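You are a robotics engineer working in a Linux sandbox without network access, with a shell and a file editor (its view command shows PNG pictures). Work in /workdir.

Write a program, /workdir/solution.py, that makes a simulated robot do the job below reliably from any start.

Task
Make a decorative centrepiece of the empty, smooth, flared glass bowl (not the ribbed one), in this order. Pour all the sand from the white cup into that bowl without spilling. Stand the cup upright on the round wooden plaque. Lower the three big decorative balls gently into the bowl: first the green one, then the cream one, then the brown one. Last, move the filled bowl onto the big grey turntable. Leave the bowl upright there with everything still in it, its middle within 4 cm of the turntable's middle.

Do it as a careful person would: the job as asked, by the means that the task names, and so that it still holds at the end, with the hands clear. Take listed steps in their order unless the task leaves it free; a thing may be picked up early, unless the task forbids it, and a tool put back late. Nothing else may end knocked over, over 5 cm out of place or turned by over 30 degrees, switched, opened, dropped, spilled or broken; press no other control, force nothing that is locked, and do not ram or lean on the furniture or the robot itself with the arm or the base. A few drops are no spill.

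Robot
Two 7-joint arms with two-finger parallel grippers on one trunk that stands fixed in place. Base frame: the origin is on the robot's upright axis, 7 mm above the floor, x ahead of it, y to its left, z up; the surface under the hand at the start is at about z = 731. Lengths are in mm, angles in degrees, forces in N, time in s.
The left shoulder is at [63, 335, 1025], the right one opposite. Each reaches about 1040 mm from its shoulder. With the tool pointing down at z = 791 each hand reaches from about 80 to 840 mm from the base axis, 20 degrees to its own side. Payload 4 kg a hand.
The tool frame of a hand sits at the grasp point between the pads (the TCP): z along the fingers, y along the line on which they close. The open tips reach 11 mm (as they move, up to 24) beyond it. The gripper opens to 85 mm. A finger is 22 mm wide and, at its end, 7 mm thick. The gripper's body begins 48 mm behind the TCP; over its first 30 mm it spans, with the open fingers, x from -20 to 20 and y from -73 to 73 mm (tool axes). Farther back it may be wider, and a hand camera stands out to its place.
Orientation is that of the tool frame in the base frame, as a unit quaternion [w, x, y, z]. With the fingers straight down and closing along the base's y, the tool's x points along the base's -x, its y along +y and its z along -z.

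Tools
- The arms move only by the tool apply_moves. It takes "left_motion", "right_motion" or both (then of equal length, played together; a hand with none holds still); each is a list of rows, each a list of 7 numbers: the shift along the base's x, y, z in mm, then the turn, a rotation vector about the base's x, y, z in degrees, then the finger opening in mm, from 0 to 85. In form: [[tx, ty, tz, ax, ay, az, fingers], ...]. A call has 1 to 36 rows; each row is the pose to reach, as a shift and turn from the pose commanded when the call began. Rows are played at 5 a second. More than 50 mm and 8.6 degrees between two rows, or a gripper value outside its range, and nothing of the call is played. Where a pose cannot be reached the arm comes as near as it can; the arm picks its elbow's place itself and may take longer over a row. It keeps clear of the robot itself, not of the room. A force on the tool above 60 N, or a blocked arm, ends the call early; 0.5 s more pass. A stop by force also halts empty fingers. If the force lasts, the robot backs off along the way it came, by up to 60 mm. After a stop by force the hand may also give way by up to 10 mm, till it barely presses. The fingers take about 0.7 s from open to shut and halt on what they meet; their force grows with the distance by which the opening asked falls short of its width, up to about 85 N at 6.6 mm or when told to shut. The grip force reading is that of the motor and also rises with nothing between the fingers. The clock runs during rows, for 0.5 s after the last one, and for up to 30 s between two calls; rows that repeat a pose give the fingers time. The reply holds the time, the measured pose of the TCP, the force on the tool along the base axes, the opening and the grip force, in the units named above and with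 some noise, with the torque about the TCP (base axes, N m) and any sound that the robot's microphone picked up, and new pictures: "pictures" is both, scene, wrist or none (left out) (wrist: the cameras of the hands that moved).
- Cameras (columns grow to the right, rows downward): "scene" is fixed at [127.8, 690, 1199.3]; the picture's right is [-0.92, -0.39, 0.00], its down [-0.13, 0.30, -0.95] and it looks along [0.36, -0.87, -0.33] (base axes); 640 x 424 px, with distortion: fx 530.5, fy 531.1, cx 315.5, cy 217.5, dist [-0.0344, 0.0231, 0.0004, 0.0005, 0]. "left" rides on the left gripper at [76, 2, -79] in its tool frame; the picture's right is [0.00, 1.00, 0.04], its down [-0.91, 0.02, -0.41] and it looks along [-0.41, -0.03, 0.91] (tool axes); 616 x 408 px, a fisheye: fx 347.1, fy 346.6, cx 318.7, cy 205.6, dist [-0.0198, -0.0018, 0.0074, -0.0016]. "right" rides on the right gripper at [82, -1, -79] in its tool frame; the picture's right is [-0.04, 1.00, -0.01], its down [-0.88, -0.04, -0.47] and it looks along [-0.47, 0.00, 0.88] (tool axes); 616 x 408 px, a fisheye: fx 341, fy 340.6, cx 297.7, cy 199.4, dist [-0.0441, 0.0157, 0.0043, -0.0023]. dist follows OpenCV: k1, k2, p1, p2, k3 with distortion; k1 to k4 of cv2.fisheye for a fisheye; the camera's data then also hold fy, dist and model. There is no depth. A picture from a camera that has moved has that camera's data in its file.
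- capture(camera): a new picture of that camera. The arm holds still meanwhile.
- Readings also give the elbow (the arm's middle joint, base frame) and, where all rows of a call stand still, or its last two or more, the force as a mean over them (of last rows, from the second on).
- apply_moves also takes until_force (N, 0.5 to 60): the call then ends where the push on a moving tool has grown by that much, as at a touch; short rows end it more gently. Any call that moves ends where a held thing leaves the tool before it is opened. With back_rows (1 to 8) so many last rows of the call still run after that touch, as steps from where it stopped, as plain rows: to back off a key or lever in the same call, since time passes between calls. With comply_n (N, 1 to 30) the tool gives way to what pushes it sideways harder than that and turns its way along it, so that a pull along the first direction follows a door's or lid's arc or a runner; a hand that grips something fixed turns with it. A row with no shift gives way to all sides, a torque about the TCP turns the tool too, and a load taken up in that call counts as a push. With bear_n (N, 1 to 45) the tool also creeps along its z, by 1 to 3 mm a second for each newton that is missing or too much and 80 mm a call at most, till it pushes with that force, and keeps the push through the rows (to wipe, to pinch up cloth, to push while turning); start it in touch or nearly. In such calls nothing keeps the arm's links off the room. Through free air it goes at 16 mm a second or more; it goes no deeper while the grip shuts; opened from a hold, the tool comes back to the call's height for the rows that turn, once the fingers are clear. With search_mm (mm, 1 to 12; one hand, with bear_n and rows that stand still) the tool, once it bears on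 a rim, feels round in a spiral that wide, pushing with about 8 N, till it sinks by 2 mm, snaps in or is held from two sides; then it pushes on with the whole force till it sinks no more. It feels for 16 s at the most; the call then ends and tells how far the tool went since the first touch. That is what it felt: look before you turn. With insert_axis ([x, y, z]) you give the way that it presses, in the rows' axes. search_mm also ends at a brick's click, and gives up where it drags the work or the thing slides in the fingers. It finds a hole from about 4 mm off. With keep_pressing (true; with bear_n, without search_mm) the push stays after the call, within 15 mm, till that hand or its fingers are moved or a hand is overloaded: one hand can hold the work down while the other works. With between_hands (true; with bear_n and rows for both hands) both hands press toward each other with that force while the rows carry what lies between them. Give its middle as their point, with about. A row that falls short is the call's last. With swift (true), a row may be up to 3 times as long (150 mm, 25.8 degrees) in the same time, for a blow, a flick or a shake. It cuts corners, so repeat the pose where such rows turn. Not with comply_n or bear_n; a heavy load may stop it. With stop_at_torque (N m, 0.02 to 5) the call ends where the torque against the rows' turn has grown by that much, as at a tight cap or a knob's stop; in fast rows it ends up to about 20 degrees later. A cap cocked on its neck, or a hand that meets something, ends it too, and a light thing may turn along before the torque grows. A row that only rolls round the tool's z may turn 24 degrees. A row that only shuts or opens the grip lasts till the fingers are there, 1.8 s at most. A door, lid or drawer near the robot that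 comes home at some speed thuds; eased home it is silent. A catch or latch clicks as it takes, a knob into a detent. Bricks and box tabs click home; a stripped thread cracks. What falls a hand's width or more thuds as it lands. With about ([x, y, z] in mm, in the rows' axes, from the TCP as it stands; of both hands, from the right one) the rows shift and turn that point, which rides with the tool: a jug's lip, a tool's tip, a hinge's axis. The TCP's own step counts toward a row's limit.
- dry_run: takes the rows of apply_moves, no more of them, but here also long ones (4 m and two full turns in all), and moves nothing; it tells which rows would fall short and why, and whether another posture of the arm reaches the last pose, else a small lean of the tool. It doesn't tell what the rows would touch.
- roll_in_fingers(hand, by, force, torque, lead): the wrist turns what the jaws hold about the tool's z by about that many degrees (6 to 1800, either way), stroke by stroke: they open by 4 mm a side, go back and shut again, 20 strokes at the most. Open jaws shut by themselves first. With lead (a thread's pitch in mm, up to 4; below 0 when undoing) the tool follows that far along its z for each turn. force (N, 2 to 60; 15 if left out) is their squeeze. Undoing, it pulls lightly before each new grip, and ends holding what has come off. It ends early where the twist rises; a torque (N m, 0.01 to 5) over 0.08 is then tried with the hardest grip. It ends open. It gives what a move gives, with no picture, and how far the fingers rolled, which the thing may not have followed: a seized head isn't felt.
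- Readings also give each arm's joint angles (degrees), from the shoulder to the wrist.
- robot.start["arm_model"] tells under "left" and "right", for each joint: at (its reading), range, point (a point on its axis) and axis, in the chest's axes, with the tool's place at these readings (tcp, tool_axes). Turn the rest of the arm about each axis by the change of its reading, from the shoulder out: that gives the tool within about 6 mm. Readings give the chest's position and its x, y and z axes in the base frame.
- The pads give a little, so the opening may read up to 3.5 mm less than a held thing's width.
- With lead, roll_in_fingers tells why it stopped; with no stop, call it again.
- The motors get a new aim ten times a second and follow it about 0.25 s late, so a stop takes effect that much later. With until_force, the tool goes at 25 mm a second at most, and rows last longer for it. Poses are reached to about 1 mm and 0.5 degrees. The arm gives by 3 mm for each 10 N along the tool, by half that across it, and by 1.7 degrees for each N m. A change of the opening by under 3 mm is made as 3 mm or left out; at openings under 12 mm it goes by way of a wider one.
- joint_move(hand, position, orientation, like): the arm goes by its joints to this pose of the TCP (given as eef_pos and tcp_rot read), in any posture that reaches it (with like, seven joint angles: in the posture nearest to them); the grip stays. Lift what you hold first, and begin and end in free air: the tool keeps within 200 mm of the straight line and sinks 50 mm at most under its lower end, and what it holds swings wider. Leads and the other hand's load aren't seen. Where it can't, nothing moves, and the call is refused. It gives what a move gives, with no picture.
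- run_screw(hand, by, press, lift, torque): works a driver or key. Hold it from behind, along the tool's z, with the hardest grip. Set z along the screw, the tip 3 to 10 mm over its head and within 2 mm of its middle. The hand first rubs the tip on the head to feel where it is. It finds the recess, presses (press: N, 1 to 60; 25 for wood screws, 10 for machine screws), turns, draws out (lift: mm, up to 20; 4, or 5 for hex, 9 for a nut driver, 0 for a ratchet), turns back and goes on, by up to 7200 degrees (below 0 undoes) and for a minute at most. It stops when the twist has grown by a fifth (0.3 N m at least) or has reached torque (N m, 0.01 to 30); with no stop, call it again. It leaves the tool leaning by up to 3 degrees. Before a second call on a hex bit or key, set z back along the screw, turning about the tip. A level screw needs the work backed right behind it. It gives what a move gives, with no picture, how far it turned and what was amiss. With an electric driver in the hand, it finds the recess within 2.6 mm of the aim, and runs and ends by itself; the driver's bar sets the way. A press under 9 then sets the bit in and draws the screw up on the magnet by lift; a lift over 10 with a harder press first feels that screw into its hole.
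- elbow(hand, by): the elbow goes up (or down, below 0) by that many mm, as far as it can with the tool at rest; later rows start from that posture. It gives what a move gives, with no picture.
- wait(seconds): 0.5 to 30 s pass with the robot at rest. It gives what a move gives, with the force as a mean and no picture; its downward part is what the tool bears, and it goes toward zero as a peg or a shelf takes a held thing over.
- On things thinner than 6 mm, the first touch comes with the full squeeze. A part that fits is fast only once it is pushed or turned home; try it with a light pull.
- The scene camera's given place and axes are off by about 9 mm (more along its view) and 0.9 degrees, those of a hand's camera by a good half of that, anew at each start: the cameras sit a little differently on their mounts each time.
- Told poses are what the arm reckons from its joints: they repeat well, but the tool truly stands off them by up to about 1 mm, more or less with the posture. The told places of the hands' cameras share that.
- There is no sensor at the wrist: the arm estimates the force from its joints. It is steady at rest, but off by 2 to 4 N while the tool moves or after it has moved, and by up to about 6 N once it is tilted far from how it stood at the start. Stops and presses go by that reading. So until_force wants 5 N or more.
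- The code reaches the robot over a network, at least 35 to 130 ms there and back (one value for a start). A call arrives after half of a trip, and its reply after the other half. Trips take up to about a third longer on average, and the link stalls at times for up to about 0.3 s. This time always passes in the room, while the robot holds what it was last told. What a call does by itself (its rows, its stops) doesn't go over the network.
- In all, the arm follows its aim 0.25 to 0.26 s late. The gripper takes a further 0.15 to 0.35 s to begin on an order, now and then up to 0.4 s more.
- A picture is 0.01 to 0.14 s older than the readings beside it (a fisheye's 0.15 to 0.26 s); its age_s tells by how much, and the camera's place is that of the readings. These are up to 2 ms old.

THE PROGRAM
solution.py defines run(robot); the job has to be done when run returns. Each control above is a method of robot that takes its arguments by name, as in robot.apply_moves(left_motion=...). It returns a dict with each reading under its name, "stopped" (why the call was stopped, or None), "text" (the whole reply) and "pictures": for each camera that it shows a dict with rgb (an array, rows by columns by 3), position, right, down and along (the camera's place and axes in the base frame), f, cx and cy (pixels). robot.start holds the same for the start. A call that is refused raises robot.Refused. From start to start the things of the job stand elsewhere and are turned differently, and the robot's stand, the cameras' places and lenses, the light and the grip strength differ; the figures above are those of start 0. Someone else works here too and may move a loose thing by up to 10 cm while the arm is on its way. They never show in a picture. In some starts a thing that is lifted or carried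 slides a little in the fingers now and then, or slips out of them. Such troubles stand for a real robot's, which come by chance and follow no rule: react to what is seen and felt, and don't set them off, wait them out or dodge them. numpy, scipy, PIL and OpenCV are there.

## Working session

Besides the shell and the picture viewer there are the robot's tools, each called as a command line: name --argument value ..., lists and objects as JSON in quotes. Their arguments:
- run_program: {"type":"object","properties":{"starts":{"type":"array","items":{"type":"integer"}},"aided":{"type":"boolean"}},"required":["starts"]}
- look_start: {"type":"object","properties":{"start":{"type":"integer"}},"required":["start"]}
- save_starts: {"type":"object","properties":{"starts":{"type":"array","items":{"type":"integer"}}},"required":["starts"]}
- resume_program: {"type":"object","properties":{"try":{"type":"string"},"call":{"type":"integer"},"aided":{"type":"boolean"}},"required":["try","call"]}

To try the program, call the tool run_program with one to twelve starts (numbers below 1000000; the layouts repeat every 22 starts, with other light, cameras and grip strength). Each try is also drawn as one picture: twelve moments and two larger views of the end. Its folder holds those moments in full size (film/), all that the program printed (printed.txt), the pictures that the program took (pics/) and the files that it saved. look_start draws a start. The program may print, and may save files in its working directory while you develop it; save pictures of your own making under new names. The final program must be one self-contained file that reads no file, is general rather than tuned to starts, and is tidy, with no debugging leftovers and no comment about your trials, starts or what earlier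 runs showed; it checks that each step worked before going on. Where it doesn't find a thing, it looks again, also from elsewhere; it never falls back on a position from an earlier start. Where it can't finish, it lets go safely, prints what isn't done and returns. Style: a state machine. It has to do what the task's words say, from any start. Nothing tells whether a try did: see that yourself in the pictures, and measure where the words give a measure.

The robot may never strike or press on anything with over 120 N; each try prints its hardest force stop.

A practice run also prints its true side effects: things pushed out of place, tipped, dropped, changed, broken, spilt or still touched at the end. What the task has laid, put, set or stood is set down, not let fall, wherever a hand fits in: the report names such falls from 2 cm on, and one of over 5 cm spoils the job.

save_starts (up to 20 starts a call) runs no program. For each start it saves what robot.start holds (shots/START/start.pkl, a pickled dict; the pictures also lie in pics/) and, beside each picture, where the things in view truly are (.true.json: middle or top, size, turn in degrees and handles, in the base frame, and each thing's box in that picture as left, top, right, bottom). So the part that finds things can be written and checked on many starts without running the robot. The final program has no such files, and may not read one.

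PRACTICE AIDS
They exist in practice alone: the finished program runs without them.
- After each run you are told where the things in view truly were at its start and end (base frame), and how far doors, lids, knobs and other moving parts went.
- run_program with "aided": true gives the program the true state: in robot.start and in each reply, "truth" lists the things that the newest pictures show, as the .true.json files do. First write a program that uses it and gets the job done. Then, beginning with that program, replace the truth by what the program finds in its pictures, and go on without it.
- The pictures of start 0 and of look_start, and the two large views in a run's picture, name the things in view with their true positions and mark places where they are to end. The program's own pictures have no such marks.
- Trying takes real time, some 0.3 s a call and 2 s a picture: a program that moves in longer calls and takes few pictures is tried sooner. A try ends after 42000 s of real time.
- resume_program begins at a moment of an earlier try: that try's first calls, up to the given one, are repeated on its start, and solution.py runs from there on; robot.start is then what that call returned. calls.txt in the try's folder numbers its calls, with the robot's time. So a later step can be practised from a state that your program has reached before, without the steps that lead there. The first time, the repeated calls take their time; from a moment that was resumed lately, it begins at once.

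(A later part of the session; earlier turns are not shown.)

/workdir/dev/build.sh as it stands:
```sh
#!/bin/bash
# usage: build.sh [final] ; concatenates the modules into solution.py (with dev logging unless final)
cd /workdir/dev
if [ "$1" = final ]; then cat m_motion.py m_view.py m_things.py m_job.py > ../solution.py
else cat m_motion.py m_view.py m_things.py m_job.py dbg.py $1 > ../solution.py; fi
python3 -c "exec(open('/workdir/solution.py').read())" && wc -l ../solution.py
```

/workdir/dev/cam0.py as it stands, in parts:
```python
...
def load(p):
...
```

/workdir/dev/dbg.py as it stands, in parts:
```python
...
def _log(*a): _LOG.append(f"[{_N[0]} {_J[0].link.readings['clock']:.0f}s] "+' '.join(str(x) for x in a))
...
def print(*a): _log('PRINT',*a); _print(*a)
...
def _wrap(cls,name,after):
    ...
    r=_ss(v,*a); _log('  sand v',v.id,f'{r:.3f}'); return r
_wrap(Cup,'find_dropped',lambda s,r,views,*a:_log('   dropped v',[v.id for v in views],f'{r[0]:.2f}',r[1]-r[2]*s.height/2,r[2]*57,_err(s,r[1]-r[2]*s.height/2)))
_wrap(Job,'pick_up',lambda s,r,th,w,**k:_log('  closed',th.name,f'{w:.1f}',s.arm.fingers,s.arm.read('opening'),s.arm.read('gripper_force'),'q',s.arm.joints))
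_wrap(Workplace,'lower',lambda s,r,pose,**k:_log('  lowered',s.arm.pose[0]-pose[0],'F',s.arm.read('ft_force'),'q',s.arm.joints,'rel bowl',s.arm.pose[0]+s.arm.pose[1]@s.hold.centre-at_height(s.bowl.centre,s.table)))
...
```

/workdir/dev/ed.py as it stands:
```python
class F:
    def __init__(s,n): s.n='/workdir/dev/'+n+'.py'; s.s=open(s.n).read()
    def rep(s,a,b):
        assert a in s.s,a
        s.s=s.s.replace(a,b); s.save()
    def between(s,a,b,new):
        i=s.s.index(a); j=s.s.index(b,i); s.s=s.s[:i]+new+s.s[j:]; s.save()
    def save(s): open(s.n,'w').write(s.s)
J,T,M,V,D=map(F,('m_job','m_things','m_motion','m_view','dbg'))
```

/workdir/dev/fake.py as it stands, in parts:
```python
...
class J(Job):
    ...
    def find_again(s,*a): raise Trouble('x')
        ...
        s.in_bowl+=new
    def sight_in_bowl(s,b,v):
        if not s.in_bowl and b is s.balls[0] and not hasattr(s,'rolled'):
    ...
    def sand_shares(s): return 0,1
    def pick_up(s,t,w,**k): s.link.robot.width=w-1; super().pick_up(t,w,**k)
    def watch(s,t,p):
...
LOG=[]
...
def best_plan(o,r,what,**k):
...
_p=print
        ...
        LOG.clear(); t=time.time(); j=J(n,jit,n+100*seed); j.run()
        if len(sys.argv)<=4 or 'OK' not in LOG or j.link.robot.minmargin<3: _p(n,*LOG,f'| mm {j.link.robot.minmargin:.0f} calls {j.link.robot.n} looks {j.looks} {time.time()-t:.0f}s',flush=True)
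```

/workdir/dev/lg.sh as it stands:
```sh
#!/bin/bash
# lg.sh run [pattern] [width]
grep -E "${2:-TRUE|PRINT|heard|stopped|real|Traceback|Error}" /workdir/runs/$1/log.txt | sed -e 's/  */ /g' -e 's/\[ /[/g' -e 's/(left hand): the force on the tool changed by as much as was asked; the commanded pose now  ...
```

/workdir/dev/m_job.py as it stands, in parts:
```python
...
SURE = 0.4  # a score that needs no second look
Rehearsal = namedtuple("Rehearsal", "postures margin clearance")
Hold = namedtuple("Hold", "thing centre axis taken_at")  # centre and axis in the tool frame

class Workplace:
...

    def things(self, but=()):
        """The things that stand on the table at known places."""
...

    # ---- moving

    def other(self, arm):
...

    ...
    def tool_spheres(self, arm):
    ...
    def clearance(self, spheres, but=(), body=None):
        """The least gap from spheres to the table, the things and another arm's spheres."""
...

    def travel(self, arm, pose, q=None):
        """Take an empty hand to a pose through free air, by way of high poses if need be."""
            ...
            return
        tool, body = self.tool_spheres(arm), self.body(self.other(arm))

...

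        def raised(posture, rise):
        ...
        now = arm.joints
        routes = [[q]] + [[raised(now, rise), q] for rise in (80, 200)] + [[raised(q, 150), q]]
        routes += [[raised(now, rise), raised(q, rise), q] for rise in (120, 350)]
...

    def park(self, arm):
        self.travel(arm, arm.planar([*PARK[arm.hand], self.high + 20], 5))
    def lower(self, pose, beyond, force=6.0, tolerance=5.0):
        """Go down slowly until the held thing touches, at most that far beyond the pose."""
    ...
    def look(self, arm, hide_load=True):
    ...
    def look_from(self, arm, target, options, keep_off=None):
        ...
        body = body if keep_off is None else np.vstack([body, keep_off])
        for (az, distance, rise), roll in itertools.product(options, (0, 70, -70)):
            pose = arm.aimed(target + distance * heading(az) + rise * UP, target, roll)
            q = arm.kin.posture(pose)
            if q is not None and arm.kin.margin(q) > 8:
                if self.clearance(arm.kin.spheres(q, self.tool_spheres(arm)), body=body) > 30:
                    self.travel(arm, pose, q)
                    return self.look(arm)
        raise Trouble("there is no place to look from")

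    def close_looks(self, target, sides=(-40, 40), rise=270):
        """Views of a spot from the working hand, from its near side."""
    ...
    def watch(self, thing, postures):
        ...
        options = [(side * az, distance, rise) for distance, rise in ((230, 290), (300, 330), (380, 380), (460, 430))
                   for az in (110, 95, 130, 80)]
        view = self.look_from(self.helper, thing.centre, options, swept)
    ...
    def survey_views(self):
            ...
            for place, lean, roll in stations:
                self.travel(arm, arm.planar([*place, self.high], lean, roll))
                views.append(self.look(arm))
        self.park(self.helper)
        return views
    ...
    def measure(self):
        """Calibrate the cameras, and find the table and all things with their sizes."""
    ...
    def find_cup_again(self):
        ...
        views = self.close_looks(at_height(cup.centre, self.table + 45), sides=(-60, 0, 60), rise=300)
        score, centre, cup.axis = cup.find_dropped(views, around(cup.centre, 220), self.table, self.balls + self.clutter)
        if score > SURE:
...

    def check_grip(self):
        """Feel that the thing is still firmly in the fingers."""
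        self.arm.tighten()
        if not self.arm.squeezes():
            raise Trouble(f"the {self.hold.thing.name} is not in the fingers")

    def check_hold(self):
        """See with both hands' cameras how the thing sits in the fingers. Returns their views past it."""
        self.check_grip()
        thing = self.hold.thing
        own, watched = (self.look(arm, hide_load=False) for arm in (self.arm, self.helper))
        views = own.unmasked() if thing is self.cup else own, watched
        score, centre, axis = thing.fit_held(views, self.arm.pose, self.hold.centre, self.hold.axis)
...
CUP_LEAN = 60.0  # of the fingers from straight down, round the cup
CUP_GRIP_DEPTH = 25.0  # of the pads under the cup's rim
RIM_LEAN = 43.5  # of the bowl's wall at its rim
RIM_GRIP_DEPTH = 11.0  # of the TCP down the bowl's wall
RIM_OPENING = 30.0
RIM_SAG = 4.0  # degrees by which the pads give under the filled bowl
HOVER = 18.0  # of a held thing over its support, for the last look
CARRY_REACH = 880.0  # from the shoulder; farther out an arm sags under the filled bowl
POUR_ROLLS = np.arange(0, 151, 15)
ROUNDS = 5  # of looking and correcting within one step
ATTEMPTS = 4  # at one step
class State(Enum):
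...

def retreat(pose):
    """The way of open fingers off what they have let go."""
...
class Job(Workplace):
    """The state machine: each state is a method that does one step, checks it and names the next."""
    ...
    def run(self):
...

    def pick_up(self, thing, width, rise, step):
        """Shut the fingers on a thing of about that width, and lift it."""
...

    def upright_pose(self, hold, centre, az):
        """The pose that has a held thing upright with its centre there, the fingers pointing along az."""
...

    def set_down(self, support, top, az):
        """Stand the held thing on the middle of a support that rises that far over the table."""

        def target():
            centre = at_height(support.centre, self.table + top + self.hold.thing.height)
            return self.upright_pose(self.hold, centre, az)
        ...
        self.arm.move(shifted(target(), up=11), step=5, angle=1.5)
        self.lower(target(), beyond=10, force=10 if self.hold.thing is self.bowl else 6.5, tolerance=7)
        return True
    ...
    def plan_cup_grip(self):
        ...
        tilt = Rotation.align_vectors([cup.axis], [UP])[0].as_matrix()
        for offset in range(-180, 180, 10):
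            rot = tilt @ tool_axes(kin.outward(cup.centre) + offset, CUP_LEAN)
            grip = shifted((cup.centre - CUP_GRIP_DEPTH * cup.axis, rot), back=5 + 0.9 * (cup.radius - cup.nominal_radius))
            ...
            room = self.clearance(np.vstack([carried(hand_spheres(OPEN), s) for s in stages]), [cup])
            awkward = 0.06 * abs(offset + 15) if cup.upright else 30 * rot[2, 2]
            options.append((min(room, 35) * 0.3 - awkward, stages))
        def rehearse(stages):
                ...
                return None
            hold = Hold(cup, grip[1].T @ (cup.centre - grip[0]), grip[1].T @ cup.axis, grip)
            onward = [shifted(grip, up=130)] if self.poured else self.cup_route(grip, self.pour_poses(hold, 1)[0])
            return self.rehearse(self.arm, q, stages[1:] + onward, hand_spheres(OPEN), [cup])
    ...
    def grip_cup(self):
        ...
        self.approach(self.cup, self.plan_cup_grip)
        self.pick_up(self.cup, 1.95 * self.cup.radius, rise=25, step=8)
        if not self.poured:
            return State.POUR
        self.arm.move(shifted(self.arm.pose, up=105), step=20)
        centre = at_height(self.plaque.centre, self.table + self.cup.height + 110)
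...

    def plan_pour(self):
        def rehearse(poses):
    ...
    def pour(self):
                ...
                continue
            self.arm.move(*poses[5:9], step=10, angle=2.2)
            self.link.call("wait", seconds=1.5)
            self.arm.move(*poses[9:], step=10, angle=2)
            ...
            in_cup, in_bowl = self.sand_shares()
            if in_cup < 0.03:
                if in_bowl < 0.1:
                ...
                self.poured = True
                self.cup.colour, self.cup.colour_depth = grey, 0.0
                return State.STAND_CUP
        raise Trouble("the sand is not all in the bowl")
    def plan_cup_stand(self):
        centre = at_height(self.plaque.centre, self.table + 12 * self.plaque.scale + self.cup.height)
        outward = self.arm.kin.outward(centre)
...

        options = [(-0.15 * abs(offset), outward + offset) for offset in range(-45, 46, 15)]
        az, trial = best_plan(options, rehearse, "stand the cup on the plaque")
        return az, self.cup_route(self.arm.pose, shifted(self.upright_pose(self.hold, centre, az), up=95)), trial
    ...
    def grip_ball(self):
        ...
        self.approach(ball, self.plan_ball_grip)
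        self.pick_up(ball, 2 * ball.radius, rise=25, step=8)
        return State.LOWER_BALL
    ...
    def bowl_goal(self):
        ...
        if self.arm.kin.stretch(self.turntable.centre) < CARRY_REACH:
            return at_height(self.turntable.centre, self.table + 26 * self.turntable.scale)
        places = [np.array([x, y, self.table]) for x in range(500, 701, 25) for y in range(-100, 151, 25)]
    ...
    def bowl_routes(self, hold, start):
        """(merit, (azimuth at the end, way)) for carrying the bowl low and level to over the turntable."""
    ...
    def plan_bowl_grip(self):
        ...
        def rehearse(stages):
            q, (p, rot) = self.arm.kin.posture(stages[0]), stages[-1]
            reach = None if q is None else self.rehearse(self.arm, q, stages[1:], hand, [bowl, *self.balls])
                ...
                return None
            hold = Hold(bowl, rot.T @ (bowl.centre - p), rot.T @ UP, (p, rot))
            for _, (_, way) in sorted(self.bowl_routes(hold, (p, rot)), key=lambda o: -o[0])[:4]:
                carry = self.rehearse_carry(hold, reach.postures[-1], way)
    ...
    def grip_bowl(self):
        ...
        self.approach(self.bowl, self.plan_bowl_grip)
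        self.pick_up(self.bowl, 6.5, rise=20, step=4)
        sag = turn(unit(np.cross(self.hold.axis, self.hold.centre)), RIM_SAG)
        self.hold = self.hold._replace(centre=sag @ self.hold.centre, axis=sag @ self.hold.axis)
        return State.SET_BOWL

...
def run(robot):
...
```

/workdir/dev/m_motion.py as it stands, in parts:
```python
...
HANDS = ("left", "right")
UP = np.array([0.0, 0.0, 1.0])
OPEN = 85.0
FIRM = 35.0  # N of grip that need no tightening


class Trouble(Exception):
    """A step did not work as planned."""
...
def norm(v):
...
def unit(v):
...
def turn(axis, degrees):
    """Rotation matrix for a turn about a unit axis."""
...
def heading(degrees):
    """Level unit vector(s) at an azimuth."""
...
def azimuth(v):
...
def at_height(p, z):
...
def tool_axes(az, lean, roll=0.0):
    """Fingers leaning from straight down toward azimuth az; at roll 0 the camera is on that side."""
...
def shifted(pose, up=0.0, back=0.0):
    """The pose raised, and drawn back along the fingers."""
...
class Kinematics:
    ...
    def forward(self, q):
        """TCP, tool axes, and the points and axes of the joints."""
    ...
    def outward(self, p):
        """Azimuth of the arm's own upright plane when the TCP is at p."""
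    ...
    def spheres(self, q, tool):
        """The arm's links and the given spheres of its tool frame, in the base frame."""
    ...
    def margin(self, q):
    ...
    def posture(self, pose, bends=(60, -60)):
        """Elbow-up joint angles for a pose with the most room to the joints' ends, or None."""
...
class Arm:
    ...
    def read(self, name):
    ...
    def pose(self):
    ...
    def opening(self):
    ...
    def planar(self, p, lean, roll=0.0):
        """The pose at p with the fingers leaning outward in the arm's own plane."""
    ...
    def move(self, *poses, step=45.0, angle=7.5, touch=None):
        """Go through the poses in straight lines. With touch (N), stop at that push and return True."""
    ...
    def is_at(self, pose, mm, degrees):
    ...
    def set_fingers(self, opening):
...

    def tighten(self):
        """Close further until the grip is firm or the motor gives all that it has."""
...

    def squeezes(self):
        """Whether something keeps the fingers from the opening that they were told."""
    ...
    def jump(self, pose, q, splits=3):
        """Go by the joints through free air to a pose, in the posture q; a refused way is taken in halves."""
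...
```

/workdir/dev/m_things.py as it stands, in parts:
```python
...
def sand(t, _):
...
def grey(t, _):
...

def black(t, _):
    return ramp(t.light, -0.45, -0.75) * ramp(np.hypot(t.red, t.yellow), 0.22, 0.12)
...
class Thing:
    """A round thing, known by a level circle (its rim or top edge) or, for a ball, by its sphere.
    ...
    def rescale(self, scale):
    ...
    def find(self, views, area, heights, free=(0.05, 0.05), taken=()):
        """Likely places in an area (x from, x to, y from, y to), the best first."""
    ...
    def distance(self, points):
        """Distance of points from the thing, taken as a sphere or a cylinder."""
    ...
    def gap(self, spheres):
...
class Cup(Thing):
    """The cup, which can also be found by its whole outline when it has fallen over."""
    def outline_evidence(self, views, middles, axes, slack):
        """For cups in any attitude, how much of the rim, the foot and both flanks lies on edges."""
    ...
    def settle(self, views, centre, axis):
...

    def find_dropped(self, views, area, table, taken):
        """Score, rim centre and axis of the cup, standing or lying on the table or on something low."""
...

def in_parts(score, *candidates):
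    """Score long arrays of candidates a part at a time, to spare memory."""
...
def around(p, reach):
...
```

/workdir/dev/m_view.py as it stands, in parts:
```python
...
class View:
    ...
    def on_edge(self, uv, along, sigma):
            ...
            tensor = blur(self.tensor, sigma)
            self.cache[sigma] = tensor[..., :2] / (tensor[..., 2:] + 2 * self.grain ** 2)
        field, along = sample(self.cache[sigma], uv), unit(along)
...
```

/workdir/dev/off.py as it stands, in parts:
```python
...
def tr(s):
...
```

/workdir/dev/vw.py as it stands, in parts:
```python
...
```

```bash
cd /workdir/dev && python3 - <<'E'
from ed import *
J.rep('RIM_LEAN = 43.5  # of the bowl\'s wall at its rim','RIM_LEAN = 39.5  # of the bowl\'s wall under its rim')
J.rep('''RIM_SAG = 4.0  # degrees by which the pads give under the filled bowl
''','')
J.between('''        sag = turn(unit''','''        return State.SET_BOWL''','')
M.rep('''FIRM = 35.0  # N of grip that need no tightening
''','')
M.between('''    def tighten(self):''','''    def squeezes''','''    def tighten(self, force, least):
        """Close further until the grip has that force or the motor gives all it has, but not under the least opening."""
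        while self.read("gripper_force") < force and self.opening - self.fingers < 7 and self.fingers - 3 >= least:
            self.set_fingers(self.fingers - 3)

''')
J.rep('''Hold = namedtuple("Hold", "thing centre axis taken_at")  # centre and axis in the tool frame''','''Hold = namedtuple("Hold", "thing centre axis taken_at")  # centre and axis in the tool frame''')
J.rep('''        self.arm.tighten()
        if not self.arm.squeezes():
            raise Trouble(f"the {self.hold.thing.name} is not in the fingers")''','''        width, force = self.grip_for(thing)
        self.arm.tighten(force, least=max(width - 10, 0))
        if not self.arm.squeezes() or self.arm.opening > width + 6:
            raise Trouble(f"the {thing.name} is not in the fingers")''')
J.rep('''    def check_grip(self):
        """Feel that the thing is still firmly in the fingers."""''','''    def grip_for(self, thing):
        """The width between the pads and the force that is enough; the thin cup bears only a light grip."""
        if thing is self.cup:
            return 1.94 * thing.radius, 11.0
        return 2 * thing.radius if thing.ball else 3.0, 25.0

    def check_grip(self, thing):
        """Feel that the thing is firmly in the fingers."""''')
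J.rep('''        self.check_grip()
        thing = self.hold.thing
''','''        thing = self.hold.thing
        self.check_grip(thing)
''')
J.between('''    def pick_up(self''','''    def upright_pose(''','''    def pick_up(self, thing, rise=25, step=8):
        """Shut the fingers on a thing, and lift it."""
        width = self.grip_for(thing)[0]
        self.arm.set_fingers(max(width + 6, 12.5))
        self.arm.set_fingers(width - 3.5)
        self.check_grip(thing)
        self.hold = hold_of(thing, self.arm.pose)
        self.arm.move(shifted(self.arm.pose, up=rise), step=step)
        self.check_grip(thing)

''')
J.rep('''def retreat(pose):''','''def hold_of(thing, pose):
    """How a thing sits in fingers that take it at this pose."""
    return Hold(thing, pose[1].T @ (thing.centre - pose[0]), pose[1].T @ thing.axis, pose)


def retreat(pose):''')
J.rep('''            hold = Hold(cup, grip[1].T @ (cup.centre - grip[0]), grip[1].T @ cup.axis, grip)
''','''            hold = hold_of(cup, grip)
''')
J.rep('''            q, (p, rot) = self.arm.kin.posture(stages[0]), stages[-1]''','''            q, hold = self.arm.kin.posture(stages[0]), hold_of(bowl, stages[-1])''')
J.rep('''            hold = Hold(bowl, rot.T @ (bowl.centre - p), rot.T @ UP, (p, rot))
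            for _, (_, way) in sorted(self.bowl_routes(hold, (p, rot)), key''','''            for _, (_, way) in sorted(self.bowl_routes(hold, stages[-1]), key''')
J.rep('self.pick_up(self.cup, 1.95 * self.cup.radius, rise=25, step=8)','self.pick_up(self.cup)')
J.rep('self.pick_up(ball, 2 * ball.radius, rise=25, step=8)','self.pick_up(ball)')
J.rep('self.pick_up(self.bowl, 6.5, rise=20, step=4)','self.pick_up(self.bowl, rise=20, step=4)')
J.rep('''        self.lower(target(), beyond=10, force=10 if self.hold.thing is self.bowl else 6.5, tolerance=7)''','''        beyond, force = (8, 10) if self.hold.thing is self.bowl else (5, 6)
        self.lower(target(), beyond, force, tolerance=7)''')
J.rep('if in_cup < 0.03:','if in_cup < 0.15:')
J.rep('''                self.cup.colour, self.cup.colour_depth = grey, 0.0
''','')
J.rep('''            self.arm.move(*poses[5:9], step=10, angle=2.2)
''','''            self.cup.colour, self.cup.colour_depth = sand_or_grey, 0.0
            self.arm.move(*poses[5:9], step=10, angle=2.2)
''')
T.rep('''def black(t, _):''','''def sand_or_grey(t, _):
    return np.maximum(sand(t, _), grey(t, _))


def black(t, _):''')
V.rep('''            self.cache[sigma] = tensor[..., :2] / (tensor[..., 2:] + 2 * self.grain ** 2)''','''            self.cache = {sigma: tensor[..., :2] / (tensor[..., 2:] + 2 * self.grain ** 2)}''')
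D.rep("_wrap(Job,'pick_up',lambda s,r,th,w,**k:_log('  closed',th.name,f'{w:.1f}'","_wrap(Job,'pick_up',lambda s,r,th,**k:_log('  closed',th.name,f'{s.grip_for(th)[0]:.1f}'")
Fk=F('fake')
Fk.rep("def pick_up(s,t,w,**k): s.link.robot.width=w-1; super().pick_up(t,w,**k)","def pick_up(s,t,**k): s.link.robot.width=s.grip_for(t)[0]-1; super().pick_up(t,**k)")
E
cat t7.py; for s in 3 5 6 8 9 10 14 16 18 20; do ./lg.sh 013_start$s "closed white" 60; done
```

```text
from off import *
import pickle
def data():
    for s in SS:
        V,m=survey_views(s); calibrate(V,m); yield s,V[2:]
    for s in (1,2,3,4,17,20): yield s,list(run_views(f'010_start{s}',range(9)).values())
    for s in (2,17): yield s,list(run_views(f'010_start{s}',[9,10]).values())
if __name__=='__main__':
  for s,V in data():
    T=tr(s); b=Thing('c',T['green ball'][3]*0.99,33,cream,ball=True); z=T['green ball'][2]
    others=[]
    for k in ('cup','bowl','plaque','turntable','green ball','brown ball'):
        t=Thing(k,T[k][3],1); t.centre=T[k][:3]; others.append(t)
    F=b.find(V,(200,950,-650,700) if len(V)>3 else around(T['cream ball'],180),[z],(0.3,0.3),others)
    print(s,*[f"{'*' if norm(f.centre-T['cream ball'][:3])<5 else ''}{f.score:.2f}(e{b.edge_evidence(V,f.centre[None],f.radius,0.8)[0]:.2f})@{f.centre[0]:.0f},{f.centre[1]:.0f}" for f in F])
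[50 127s] closed white cup 74.8 64.28042764272378 73.1 41.2 
[43 113s] closed white cup 73.1 65.61866779168797 71.5 43.0 
[44 113s] closed white cup 68.7 58.174977231468745 67.1 20.3
[44 114s] closed white cup 67.7 57.16771463778845 65.9 26.0 
[43 110s] closed white cup 73.6 66.05646062311433 70.7 40.4 
[49 132s] closed white cup 68.5 61.010939197732526 64.3 35.5
[44 112s] closed white cup 73.6 63.05646343735344 70.4 32.2 
[45 113s] closed white cup 68.7 58.21651749872191 66.3 43.8 
```

```bash
cd /workdir/dev && cat t8.py; grep -h "dropped" ../runs/012_start8/log.txt | cut -c1-60; python3 - <<'E'
from ed import *
T.between('''    def find_dropped(''','''def in_parts(''','''    def find_lying(self, views, area, table, taken):
        """Score, rim centre and axis of the cup lying on the table or on something low."""
        places = np.meshgrid(np.arange(*area[:2], 8.0), np.arange(*area[2:], 8.0), table + np.array([36, 52]))
        places = np.stack(places, -1).reshape(-1, 3)
        for other in taken:
            places = places[other.distance(places) > 15]
        attitudes = heading(np.arange(0, 360, 15))
        middles, axes = np.repeat(places, len(attitudes), 0), np.tile(attitudes, (len(places), 1))
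        score = in_parts(lambda *part: self.outline_evidence(views, *part, 3.0), middles, axes)
        finds = []
        for _ in range(12):
            middle, axis = middles[score.argmax()], axes[score.argmax()]
            score[(norm(middles - middle) < 25) & (axes @ axis > 0.75)] = -1
            finds.append(self.settle(views, middle + axis * self.height / 2, axis))
        return max(finds, key=lambda find: find[0] * (abs(find[2][2]) < 0.4))


''')
D.rep("'find_dropped'","'find_lying'")
E
cat > t8.py <<'E'
from off import *
def case(run,ids,full):
    s=int(run.split('start')[1]); V=list(run_views(run,ids).values()); T=tr(s); sc=T['green ball'][3]/33
    c=Cup('c',35.7,83,sand if full else sand_or_grey,colour_depth=1.5*full); c.rescale(sc); c.radius=T['cup'][3]*0.965; c.height=T['cup'][2]-T['z0']
    taken=[]
    for k in ('bowl','green ball','cream ball','brown ball'):
        t=Thing(k,T[k][3],T[k][2]-T['z0'],ball='ball' in k); t.centre=T[k][:3]; taken.append(t)
    rb=Thing('r',104*sc,85*sc); rb.centre=T['bowl'][:3]+[0,206*sc,-5]; taken.append(rb)
    v=V[len(V)//2]; d=v.axes@unit(np.array([0,-.08,1])); mid=v.eye+d*(T['z0']+45-v.eye[2])/d[2]
    area=around(mid,220); t=time.time()
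    st=c.find(V,area,T['z0']+c.height+np.array([0,12,26])*sc,(1,.05),taken)[0]
    so=c.outline_evidence(V,(st.centre-UP*c.height/2)[None],UP[None],0.8)[0]
    ly=c.find_lying(V,area,T['z0'],taken)
    print(run,ids,'mid',mid[:2].round(),f'stand {st.score:.2f} outline {so:.2f}',st.centre.round(),f'lying {ly[0]:.2f}',ly[1].round(),(ly[2]*10).round(),f'{time.time()-t:.0f}s')
for a in eval(sys.argv[1]): case(*a)
E
```

```text
from off import *
V=run_views('010_start3',range(20,36)); cup=Thing('cup',37.7,89)
print([ (i,v.eye.round()) for i,v in V.items()][:9])
for ids in ((20,21),(22,23),(20,),(21,22,23)):
    t=time.time(); F=find_fallen(cup,[V[i] for i in ids],around([430,-290],200),[807+40])
    print(ids,f'{time.time()-t:.1f}s',*[f'\n  {s:.2f} {c-a*44.5} az {azimuth(a):.0f} el {a[2]*57:.0f}' for s,c,a in F[:4]])
[93 194s]    dropped v [24, 25, 26] 0.41 [ 457.2 -470.   839
[139 269s]    dropped v [35, 36, 37] 0.40 [ 456.1 -479.3  82
[158 302s]    dropped v [40, 41, 42] 0.57 [ 399.9 -447.5  83
[205 399s]    dropped v [51, 52, 53] 0.53 [ 391.8 -413.9  84
```

```bash
cd /workdir/dev && python3 t8.py "[('010_start3',(20,21),0),('010_start3',(21,22,23),0),('012_start8',(24,25,26),0),('012_start8',(40,41,42),0),('012_start8',(51,52,53),0)]" & cd /workdir/dev; python3 t8.py "[('013_start8',(12,13,14),1),('013_start10',(12,13,14),1),('013_start14',(42,43,44),0),('013_start14',(61,62,63),0)]"; wait
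```

```text
013_start8 (12, 13, 14) mid [542. 258.] stand 0.77 outline 0.22 [569. 251. 884.] lying 0.36 [434. 349. 824.] [10. -2.  2.] 4s
013_start10 (12, 13, 14) mid [581. 285.] stand 0.76 outline 0.22 [618. 266. 893.] lying 0.28 [609.  20. 822.] [  1. -10.  -2.] 5s
013_start14 (42, 43, 44) mid [457. 411.] stand 0.70 outline 0.51 [469. 374. 863.] lying 0.38 [672. 281. 813.] [ 3. -9. -4.] 5s
013_start14 (61, 62, 63) mid [459. 412.] stand 0.69 outline 0.50 [469. 374. 863.] lying 0.38 [473. 381. 823.] [10.  0. -2.] 5s
010_start3 (20, 21) mid [ 426. -276.] stand 0.32 outline -0.07 [ 434. -497.  925.] lying 0.71 [ 481. -391.  858.] [ 4. -9.  1.] 3s
010_start3 (21, 22, 23) mid [ 419. -268.] stand 0.29 outline 0.17 [ 626. -349.  926.] lying 0.69 [ 481. -392.  856.] [ 4. -9.  1.] 5s
012_start8 (24, 25, 26) mid [ 369. -406.] stand 0.70 outline 0.37 [ 377. -432.  900.] lying 0.42 [ 497. -500.  813.] [ 9. -5. -1.] 5s
012_start8 (40, 41, 42) mid [ 482. -485.] stand 0.63 outline 0.23 [ 377. -433.  902.] lying 0.44 [ 505. -513.  809.] [ 8. -5. -1.] 5s
012_start8 (51, 52, 53) mid [ 370. -410.] stand 0.69 outline 0.35 [ 378. -435.  900.] lying 0.44 [ 499. -505.  809.] [ 9. -5. -1.] 5s
```

```bash
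cd /workdir/dev && python3 - <<'E'
from ed import *
J.between('''        score, centre, cup.axis = cup.find_dropped''','''    def sight_in_bowl''','''        area, taken = around(cup.centre, 220), [self.bowl, *self.balls, *self.clutter]
        heights = self.table + cup.height + np.array([0, PLAQUE_TOP, TURNTABLE_TOP]) * cup.scale
        standing = cup.find(views, area, heights, (1, 0.05), taken)[0]
        score, centre, axis = max((standing.score, standing.centre, UP), cup.find_lying(views, area, self.table, taken),
                                  key=lambda find: find[0])
        if score > 1.2 * SURE:
            cup.centre, cup.axis = centre, axis
        else:
            cup.axis = UP
            self.find_again(cup, heights)

''')
J.s=J.s.replace('12 * self.plaque.scale','self.top(self.plaque)').replace('26 * self.turntable.scale','self.top(self.turntable)'); J.save()
J.rep('np.array([0, PLAQUE_TOP, TURNTABLE_TOP]) * cup.scale','np.array([0, self.top(self.plaque), self.top(self.turntable)])')
J.rep('''    # ---- moving
''','''    def top(self, support):
        """How far the plaque's or the turntable's top rises over the table."""
        return (12 if support is self.plaque else 26) * support.scale

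    # ---- moving
''')
J.rep('''    def set_down(self, support, top, az):
        """Stand the held thing on the middle of a support that rises that far over the table."""
''','''    def set_down(self, support, az):
        """Stand the held thing on the middle of a support; False if that has been moved meanwhile."""
''')
J.rep('self.table + top + self.hold.thing.height','self.table + self.top(support) + self.hold.thing.height')
J.rep('self.set_down(self.plaque, self.top(self.plaque), az)','self.set_down(self.plaque, az)')
J.rep('self.set_down(self.turntable, self.top(self.turntable), az)','self.set_down(self.turntable, az)')
J.between('''        self.arm.move(shifted(self.arm.pose, up=105), step=20)''','''    def plan_pour''','''        if not self.cup.upright:
            self.turn_cup_upright()
        return State.STAND_CUP

    def turn_cup_upright(self):
        """Lift a cup that was taken up lying, and bring it upright over the plaque."""
        arm = self.arm
        centre = at_height(self.plaque.centre, self.table + self.cup.height + 100)

        def rehearse(pose):
            q, tool = arm.kin.posture(pose), self.tool_spheres(arm)
            return None if q is None else self.rehearse(arm, q, [shifted(pose, up=-80)], tool, [self.plaque])

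        arm.move(shifted(arm.pose, up=95), step=20)
        options = [(-0.15 * abs(offset), self.upright_pose(self.hold, centre, arm.kin.outward(centre) + offset))
                   for offset in STAND_OFFSETS]
        pose, trial = best_plan(options, rehearse, "turn the cup upright", tries=20)
        self.travel(arm, pose, trial.postures[0])

''')
J.rep('''for offset in range(-45, 46, 15)]
        az, trial = best_plan(options, rehearse, "stand the cup on the plaque")''','''for offset in STAND_OFFSETS]
        az, trial = best_plan(options, rehearse, "stand the cup on the plaque", tries=20)''')
J.rep('''ROUNDS = 5''','''STAND_OFFSETS = range(-120, 121, 15)  # of the fingers from the arm's own plane, at the plaque
ROUNDS = 5''')
E
cat > fake2.py <<'E'
import sys; sys.argv=sys.argv[:1]+sys.argv[1:]
src=open('/workdir/dev/fake.py').read().split("if __name__")[0]; exec(src)
class K(J):
    def stand_cup(s):
        if not hasattr(s,'did'):
            s.did=1; az,route,trial=s.plan_cup_stand(); s.watch(s.plaque,trial.postures); s.arm.move(*route); s.hold=None; s.link.robot.width=None
            s.arm.set_fingers(OPEN); s.park(s.helper); c=s.cup
            while True:
                u=s.rng.uniform(0,1)**2; mid=s.plaque.centre*(1-u)+u*np.array([600,0,0])+heading(s.rng.uniform(0,360))*s.rng.uniform(0,100)
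                if all(norm(mid[:2]-o.centre[:2])>55+o.radius for o in s.things([c,s.plaque])) and mid[0]>330: break
            if s.rng.uniform()<0.8: c.axis=unit(heading(s.rng.uniform(0,360))+0.08*UP); c.centre=at_height(mid,s.table+0.9*c.radius)+c.axis*c.height/2
            else: c.centre=at_height(mid,s.table+c.height)
            LOG.clear(); LOG.append(f'cup {mid[:2].round()} az {azimuth(c.axis):.0f} up {c.upright}')
            s.close_looks(at_height(c.centre,s.table+45),sides=(-60,0,60),rise=300)
            return State.GRIP_CUP
        r=super().stand_cup(); LOG.append(s.arm.hand); LOG.append('OK'); return State.DONE
for seed in eval(sys.argv[1]):
  for n in range(22):
    LOG.clear(); j=K(n,0,n+100*seed); j.run()
    if 'OK' not in LOG or len(sys.argv)>2: _p(n,*LOG,f'mm {j.link.robot.minmargin:.0f}',flush=True)
E
./build.sh; python3 fake2.py '[0,1]' > /tmp/f1 2>&1 & python3 fake2.py '[2,3]' >/tmp/f2 2>&1; wait; cat /tmp/f1 /tmp/f2 | cut -c1-200
```

```text
1890 ../solution.py
8 cup [ 433. -387.] az -47 up False gc:18/38 tcu:11/30 sco:11/28 STAND_CUP: there is no clear way for the arm mm 13
12 cup [ 578. -287.] az 28 up False GRIP_CUP: there is no clear way to grip the cup mm 8
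8 cup [571. -57.] az -26 up False gc:11/24 tcu:11/30 sco:11/28 STAND_CUP: there is no clear way for the arm mm 0
20 cup [526.   2.] az -8 up False GRIP_CUP: there is no clear way to grip the cup mm 14
1 cup [641. -90.] az 15 up False GRIP_CUP: there is no clear way to grip the cup mm 14
8 cup [ 433. -315.] az 0 up True gc:24/41 sco:23/28 STAND_CUP: there is no place to look from mm 13
```

```bash
cd /workdir/dev && python3 - <<'E'
from ed import *
J.between('''    def travel(self, arm, pose, q=None):''','''        tool, body = self.tool_spheres(arm)''','''    def free_way(self, arm, q):
        """The postures, high ones if need be, by way of which an arm gets to q through free air; None if it can't."""
''')
J.between('''        routes = [[q]] +''','''    def park(''','''        routes = [[], [raised(now, 80)], [raised(now, 200)], [raised(q, 150)]]
        routes += [[raised(now, rise), raised(q, rise)] for rise in (120, 350)]
        enough = min(30.0, gap(now, now) - 3, gap(q, q) - 3)
        for route in routes:
            if gap(now, *route, q) >= enough:
                return route
        route = max(routes, key=lambda r: gap(now, *r, q))
        return route if gap(now, *route, q) >= 8 else None

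    def travel(self, arm, pose, q=None):
        """Take a hand to a pose through free air, in the posture q or the best one."""
        q = arm.kin.posture(pose) if q is None else q
        route = None if q is None else self.free_way(arm, q)
        if route is None:
            raise Trouble(f"there is no clear way for the {arm.hand} arm")
        if not arm.is_at(pose, 6, 2) or np.abs(arm.joints - q).max() > 20:
            for posture in route:
                arm.jump(arm.kin.forward(posture)[:2], posture)
            arm.jump(pose, q)

''')
J.rep('''            if q is not None and arm.kin.margin(q) > 8:
                if self.clearance(arm.kin.spheres(q, self.tool_spheres(arm)), body=body) > 30:
                    self.travel(arm, pose, q)
                    return self.look(arm)
''','''            if (q is not None and arm.kin.margin(q) > 8
                    and self.clearance(arm.kin.spheres(q, self.tool_spheres(arm)), body=body) > 30
                    and self.free_way(arm, q) is not None):
                self.travel(arm, pose, q)
                return self.look(arm)
''')
J.rep('for az in (110, 95, 130, 80)]','for az in (110, 95, 130, 80, 60)]')
J.rep('''        for offset in range(-180, 180, 10):
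            rot = tilt @ tool_axes(kin.outward(cup.centre) + offset, CUP_LEAN)''','''        for offset, flatter in itertools.product(range(-180, 180, 10), (0,) if cup.upright else (0, 15)):
            rot = tilt @ tool_axes(kin.outward(cup.centre) + offset, CUP_LEAN + flatter)''')
J.rep('''else 30 * rot[2, 2]''','''else 30 * rot[2, 2] + 0.4 * flatter''')
E
./build.sh; python3 fake2.py '[0,1,4]' > /tmp/f1 2>&1 & python3 fake2.py '[2,3,5]' >/tmp/f2 2>&1; wait; cat /tmp/f1 /tmp/f2 | cut -c1-200; grep -n "left the tool" ../runs/010_start3/log.txt | cut -c1-200; grep -h "table" ../runs/010_start3/log.txt | grep -v find | cut -c1-400; sed -n 68,76p ../runs/010_start3/calls.txt | cut -c1-150
```

```text
1896 ../solution.py
1 cup [641. -90.] az 15 up False GRIP_CUP: there is no clear way to grip the cup mm 14
8 cup [ 433. -315.] az 0 up True gc:24/41 sco:23/28 STAND_CUP: there is no place to look from mm 13
43:[70 169s]   ! apply_moves ['heard: thud', 'stopped in row 20 (left hand): the held thing left the tool; the commanded pose is now the measured one'] [427.2, -289.9, 996.8] [0.4, 2.4, -0.6] 68.7
45:[70 169s] PRINT STAND_CUP: stopped in row 20 (left hand): the held thing left the tool; the commanded pose is now the measured one
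[28 67s]   table 805.4 {'left': array([ 0.3, -8.7, -1.5,  0.3, -0.4,  0. ]), 'right': array([ 6. ,  1.7,  6.7, -0.2,  0.4,  0.2])} [('spray can', array([ 840. ,  295. , 1046.9]), ''), ('ribbed bowl', array([697.4, 373.8, 897.7]), '')]
[150 309s] PRINT Not done: stand the cup on the plaque; lower the green ball into the bowl; lower the cream ball into the bowl; lower the brown ball into the bowl; move the bowl onto the turntable
68 164.6 s wait
69 164.6 s capture
70 169.4 s apply_moves
71 171.6 s wait
72 173.3 s apply_moves
73 176.4 s joint_move
74 180.5 s joint_move
75 181.5 s wait
76 181.6 s capture
```

```bash
cd /workdir/dev && python3 - <<'E'
from ed import *
J.rep('for (az, distance, rise), roll in itertools.product(options, (0, 70, -70)):','for room, (az, distance, rise), roll in itertools.product((30, 10), options, (0, 70, -70)):')
J.rep('body=body) > 30','body=body) > room')
E
cat > mkhook.py <<'E'
# mkhook.py run 'python code run after restoring' : dev hook that restores the survey's knowledge for resume_program
from off import *
run=sys.argv[1]; s=int(run.split('start')[1]); d=pickle.load(open(f'/workdir/runs/{run}/views.pkl','rb'))
f='/workdir/dev/m_job.py'; exec(compile(open(f).read(),f,'exec'))
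st=start(s)
class R: start=st
j=Job(R); V=list(run_views(run,range(9)).values())
for v in V: v.mount=j.mounts[v.hand]
j.survey_views=lambda:V; j.measure()
K=dict(table=float(j.table),high=float(j.high),mounts={h:m.tolist() for h,m in j.mounts.items()},things=[(t.name,t.centre.tolist(),float(t.radius),float(t.height)) for t in j.things()],
  extra=json.loads(json.dumps({k:st[k] for k in ('arm_model','chest position','chest axes')},default=lambda a:a.tolist())))
open('/workdir/dev/hook.py','w').write(f'''
_K={K!r}
_ji=Job.__init__
def _init(self,robot):
    for k,v in _K['extra'].items(): robot.start.setdefault(k,v)
    _ji(self,robot)
Job.__init__=_init
def _survey(self):
    self.table,self.high=_K['table'],_K['high']
    for h in HANDS: self.mounts[h][:]=_K['mounts'][h]
    own={{t.name:t for t in (self.cup,self.bowl,self.plaque,self.turntable,*self.balls)}}
    for n,c,r,h in _K['things']:
        t=own.get(n)
        if t is None: t=Thing(n,r,h); self.clutter.append(t)
        t.centre,t.radius,t.height=np.array(c),r,h
    self.surveyed=True
    {sys.argv[2]}
Job.survey=_survey
''')
E
python3 mkhook.py 010_start3 "self.poured=True; self.cup.colour,self.cup.colour_depth=sand_or_grey,0; self.arm.fingers=self.arm.opening; self.hold=Hold(self.cup,np.array([22,0,-8.]),UP,self.arm.pose); return State.RECOVER" && ./build.sh hook.py
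```

```text
Traceback (most recent call last):
  File "/workdir/dev/mkhook.py", line 7, in <module>
    j=Job(R); V=list(run_views(run,range(9)).values())
                     ~~~~~~~~~^^^^^^^^^^^^^^
  File "/workdir/dev/off.py", line 32, in run_views
    d=pickle.load(open(f'/workdir/runs/{run}/views.pkl','rb'))
                  ~~~~^^^^^^^^^^^^^^^^^^^^^^^^^^^^^^^^^^^^^^^
FileNotFoundError: [Errno 2] No such file or directory: '/workdir/runs/<function run at 0x7fbbda83aca0>/views.pkl'
```

resume_program --try "010_start3" --call 70 --aided true

```text
start 3: the program ran to its end; ended at 280 s after 45 calls; force stops 0; side effects: sand cup tipped; sand cup was dropped, not set down; picture: runs/014_start3/film.png
truly, at the start (base frame, mm): sand cup middle [290.0, 545.0, 852.0], turned -24.0 degrees; flared bowl middle [724.0, 153.0, 857.0], turned -84.0 degrees; round wooden plaque middle [429.0, -296.0, 814.0], turned -10.0 degrees; decorative ball middle [539.0, 233.0, 843.0], turned 111.0 degrees; decorative ball middle [416.0, 81.0, 843.0], turned -75.0 degrees; decorative ball middle [557.0, -143.0, 843.0], turned 161.0 degrees; turntable top [749.0, -197.0, 836.0], turned -84.0 degrees
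truly, at the end (base frame, mm): sand cup middle [462.0, -352.0, 854.0], turned 4.0 degrees; flared bowl middle [724.0, 153.0, 857.0], turned -84.0 degrees; round wooden plaque middle [429.0, -296.0, 814.0], turned -10.0 degrees; decorative ball middle [539.0, 233.0, 843.0], turned 111.0 degrees; decorative ball middle [416.0, 81.0, 843.0], turned -75.0 degrees; decorative ball middle [557.0, -143.0, 843.0], turned 161.0 degrees; turntable top [749.0, -197.0, 836.0], turned -84.0 degrees; ribbed bowl middle [699.0, 375.0, 854.0], turned -84.0 degrees; sanding block middle [673.0, -540.0, 823.0], turned 2.0 degrees
truly, parts that move: turntable plate turns from 0 (shut) to 360 (open) degrees: 0 at the start, 0 to 0 on the way, 0 at the end; outlet switch turns from -14 (shut) to 14 (open) degrees: 14 at the start, 14 to 14 on the way, 14 at the end; black can trigger turns from 0 (shut) to 17 (open) degrees: -0 at the start, -0 to -0 on the way, -0 at the end; loaded glue stick slides from 0 (shut) to 106 (open) mm: 31.7 at the start, 31.7 to 31.7 on the way, 31.7 at the end; wire stand turns from 0 (shut) to 60 (open) degrees: 0.1 at the start, 0.1 to 0.1 on the way, 0.1 at the end; glue gun trigger turns from 0 (shut) to 18 (open) degrees: -0 at the start, -0 to -0 on the way, -0 at the end
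SURVEY: there is no clear way for the right arm
SURVEY: there is no clear way for the right arm
SURVEY: there is no clear way for the right arm
SURVEY: there is no clear way for the right arm
SURVEY: there is no clear way for the right arm
Not done: pour the sand into the bowl; stand the cup on the plaque; lower the green ball into the bowl; lower the cream ball into the bowl; lower the brown ball into the bowl; move the bowl onto the turntable
```

```bash
cd /workdir/dev && sed -i 's/^run=sys.argv\[1\]; s=int(run\./RUN=run=sys.argv[1]; s=int(run./; s/run_views(run,/run_views(RUN,/' mkhook.py && python3 - <<'E'
from ed import *
J.rep('''                self.travel(arm, arm.planar([*place, self.high], lean, roll))
                views.append(self.look(arm))
''','''                pose = arm.planar([*place, self.high], lean, roll)
                if arm.kin.posture(pose) is not None:
                    self.travel(arm, pose)
                    views.append(self.look(arm))
''')
E
python3 mkhook.py 010_start3 "self.poured=True; self.cup.colour,self.cup.colour_depth=sand_or_grey,0; self.arm.fingers=self.arm.opening; self.hold=Hold(self.cup,np.array([22,0,-8.]),UP,self.arm.pose); return State.RECOVER" && ./build.sh hook.py
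```

```text
1916 ../solution.py
```

resume_program --try "010_start3" --call 70 --aided true

```text
start 3: the program ran to its end; ended at 411 s after 134 calls; force stops 0; side effects: sand cup tipped; sand cup was dropped, not set down; picture: runs/015_start3/film.png
truly, at the start (base frame, mm): sand cup middle [290.0, 545.0, 852.0], turned -24.0 degrees; flared bowl middle [724.0, 153.0, 857.0], turned -84.0 degrees; round wooden plaque middle [429.0, -296.0, 814.0], turned -10.0 degrees; decorative ball middle [539.0, 233.0, 843.0], turned 111.0 degrees; decorative ball middle [416.0, 81.0, 843.0], turned -75.0 degrees; decorative ball middle [557.0, -143.0, 843.0], turned 161.0 degrees; turntable top [749.0, -197.0, 836.0], turned -84.0 degrees
truly, at the end (base frame, mm): sand cup middle [610.0, -277.0, 842.0], turned 33.0 degrees; flared bowl middle [724.0, 153.0, 857.0], turned -84.0 degrees; round wooden plaque middle [429.0, -296.0, 814.0], turned -10.0 degrees; decorative ball middle [539.0, 233.0, 843.0], turned 111.0 degrees; decorative ball middle [416.0, 81.0, 843.0], turned -75.0 degrees; decorative ball middle [557.0, -143.0, 843.0], turned 161.0 degrees; turntable top [749.0, -197.0, 836.0], turned -84.0 degrees
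truly, parts that move: turntable plate turns from 0 (shut) to 360 (open) degrees: 0 at the start, 0 to 0.1 on the way, 0.1 at the end; outlet switch turns from -14 (shut) to 14 (open) degrees: 14 at the start, 14 to 14 on the way, 14 at the end
GRIP_CUP: the white cup is not to be seen where it was
GRIP_CUP: the white cup is not to be seen where it was
GRIP_CUP: the white cup is not to be seen where it was
GRIP_CUP: the white cup is not to be seen where it was
GRIP_CUP: the white cup is not to be seen where it was
Not done: stand the cup on the plaque; lower the green ball into the bowl; lower the cream ball into the bowl; lower the brown ball into the bowl; move the bowl onto the turntable
```

```bash
cd /workdir/dev && ./lg.sh 015_start3 "TRUE|PRINT|dropped|plan|!" 170 | head -24; python3 vw.py 3 0.6 015_start3 0 1 2 5 6 7 8 9 10
```

```text
[2 173s] ! apply_moves ['heard: thud'] [427.1 -289.6 996.6] [0.7 2.5 -0.3] 85.3
[2 173s] TRUE moved sand cup apply_moves [487. -354. 851.] by 148 tcp [427. -290. 997.]
[3 176s] TRUE moved sand cup joint_move [610. -277. 842.] by 145 tcp [427. -290. 996.]
[12 188s] dropped v [0, 1, 2] 0.64 [608.4 -276.9 841.2] [30.7 -47.5 7.1] err [-1.6 0.1 -46.8] truetilt 83
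[20 208s] plan grip the cup margin 33 clear 32 qend [-12. 39. -0. 69. -29. 78. -32.] 0.0s
[26 215s] PRINT GRIP_CUP: the white cup is not to be seen where it was
[39 235s] dropped v [7, 8, 9] 0.76 [609.1 -278.9 842.5] [29.9 -47.9 8. ] err [-0.9 -1.9 -45.5] truetilt 83
[46 254s] plan grip the cup margin 35 clear 34 qend [-12. 38. -0. 71. -29. 77. -31.] 0.0s
[52 263s] PRINT GRIP_CUP: the white cup is not to be seen where it was
[65 281s] dropped v [14, 15, 16] 0.75 [609.3 -278.8 840.3] [30.2 -47.8 7.5] err [-0.7 -1.8 -47.7] truetilt 83
[72 300s] plan grip the cup margin 34 clear 31 qend [-12. 39. -0. 70. -29. 77. -31.] 0.0s
[78 309s] PRINT GRIP_CUP: the white cup is not to be seen where it was
[91 328s] dropped v [21, 22, 23] 0.75 [609.2 -278.4 839.2] [30.4 -47.6 7.6] err [-0.8 -1.4 -48.8] truetilt 83
[98 347s] plan grip the cup margin 34 clear 30 qend [-12. 39. -0. 70. -28. 78. -31.] 0.0s
[104 356s] PRINT GRIP_CUP: the white cup is not to be seen where it was
[117 374s] dropped v [28, 29, 30] 0.75 [609.1 -278.4 839.8] [30.1 -47.8 7.7] err [-0.9 -1.4 -48.2] truetilt 83
[124 394s] plan grip the cup margin 35 clear 31 qend [-12. 39. -0. 70. -29. 77. -31.] 0.0s
[130 402s] PRINT GRIP_CUP: the white cup is not to be seen where it was
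[134 411s] PRINT Not done: stand the cup on the plaque; lower the green ball into the bowl; lower the cream ball into the bowl; lower the brown ball into the bowl; move t
```

View /workdir/v/a.png

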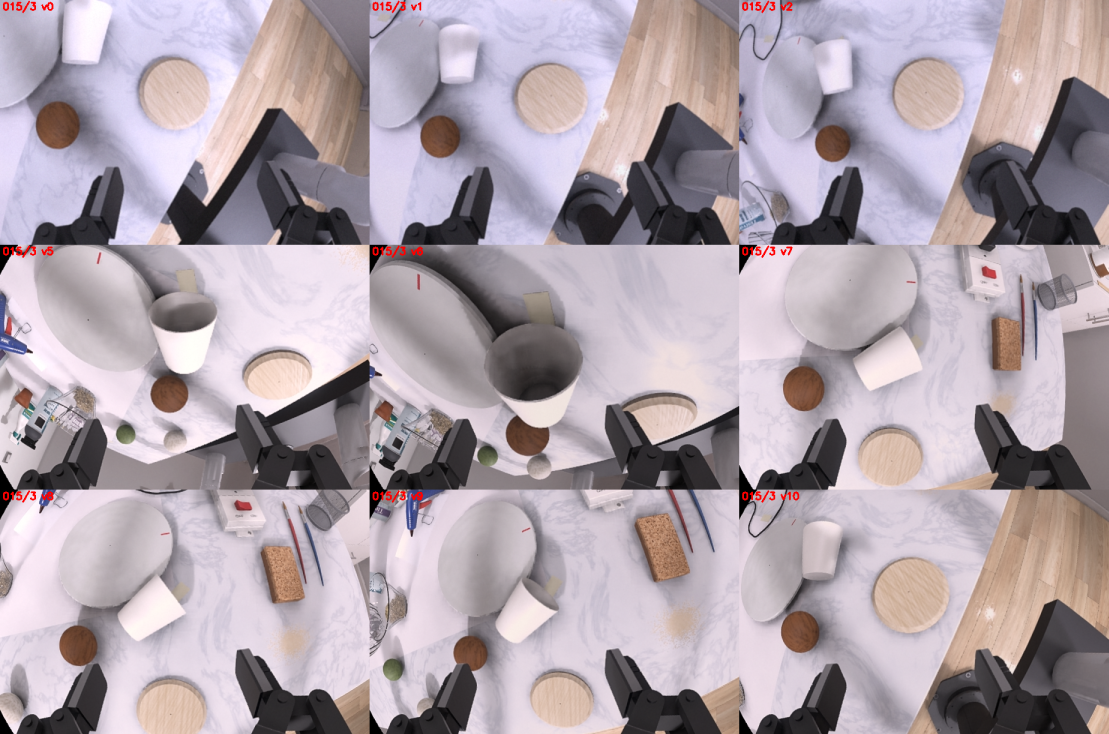

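```bash
cd /workdir/dev && python3 - <<'E'
import pickle,numpy as np
for run in ('015_start3','014_start3'):
  d=pickle.load(open(f'/workdir/runs/{run}/views.pkl','rb'))['replies']
  for r in d[:4]:
    print(run,r['n'],r['name'],r.get('clock'),r.get('left_eef_pos'),r.get('left_opening'),r.get('left_gripper_force'),[(t['centre'],t['tilt']) for t in r.get('truth',[]) if t['name']=='sand cup'],[l for l in r['text'].split('\n') if 'heard' in l])
E
sed -n 36,50p ../runs/010_start3/log.txt | cut -c1-200; ls ../runs/010_start3/film
```

```text
015_start3 1 wait 171.6 [427.1, -289.6, 996.5] 74.5 20.7 [([429.0, -295.0, 974.0], 0)] []
015_start3 2 apply_moves 173.3 [427.1, -289.6, 996.6] 85.3 0.0 [([487.0, -354.0, 851.0], 94)] ['heard: thud']
015_start3 3 joint_move 176.4 [427.1, -289.6, 996.5] 85.3 0.1 [([610.0, -277.0, 842.0], 83)] []
015_start3 4 joint_move 180.7 [429.0, -202.0, 1048.9] 85.3 0.1 [([610.0, -277.0, 842.0], 83)] []
014_start3 1 joint_move 174.9 [330.0, 559.8, 1017.1] 68.7 0.0 [([462.0, -352.0, 854.0], 85)] []
014_start3 2 joint_move 180.6 [329.8, 559.5, 1016.9] 68.7 0.1 [([462.0, -352.0, 854.0], 85)] []
014_start3 3 wait 181.7 [329.8, 559.4, 1016.9] 68.7 0.1 [([462.0, -352.0, 854.0], 85)] []
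014_start3 4 capture None None None None [([462.0, -352.0, 854.0], 85)] []
[64 158s]   held white cup v 17 0.70 d [-0.4  1.  -0.9] tilt 2.0 err [ 0.6  0.5 -1.1] op 74.5 20.8
[64 158s]   sand v 17 0.000
[66 159s]   sand v 18 1.000
[66 159s] STATE stand_cup
[66 159s]   plan stand the cup on the plaque margin 20 clear 19 qend [ 53.  46.  -9. 105.  -6. -31.  11.] 0.0s
[69 165s]    find wooden plaque v [19] 0.79@0 0.62@9 0.59@9 0.54@10 [ 427.9 -296.5  811.1] r 64.4 err [-1.1 -0.5 -2.9]
[69 165s]   sight wooden plaque 0.80 moved 0.9 err [ 0.8  0.5 -2.9]
[70 169s]   ! apply_moves ['heard: thud', 'stopped in row 20 (left hand): the held thing left the tool; the commanded pose is now the measured one'] [427.2, -289.9, 996.8] [0.4, 2.4, -0.6] 68.7
[70 169s] TRUE slid white cup apply_moves [-62.5   6.9 115.5]
[70 169s] PRINT STAND_CUP: stopped in row 20 (left hand): the held thing left the tool; the commanded pose is now the measured one
[70 169s] STATE recover
[71 172s] TRUE slid white cup wait [-2.2 -6.8 -2. ]
[79 185s]    find white cup v [20, 21] 0.34@0 0.23@408 0.22@157 0.21@268 [ 430.7 -509.7  910.1] r 37.7 err [ -31.3 -157.7    4.1] truetilt 85
[85 194s]    find wooden plaque v [22, 23] 0.40@0 0.29@11 0.21@12 0.14@289 [ 429.7 -296.4  810.5] r 64.4 err [ 0.7 -0.4 -3.5]
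[85 194s] STATE grip_cup
00_0s.png
01_29s.png
02_43s.png
03_62s.png
04_105s.png
05_118s.png
06_140s.png
07_158s.png
08_192s.png
09_227s.png
10_260s.png
11_309s.png
```

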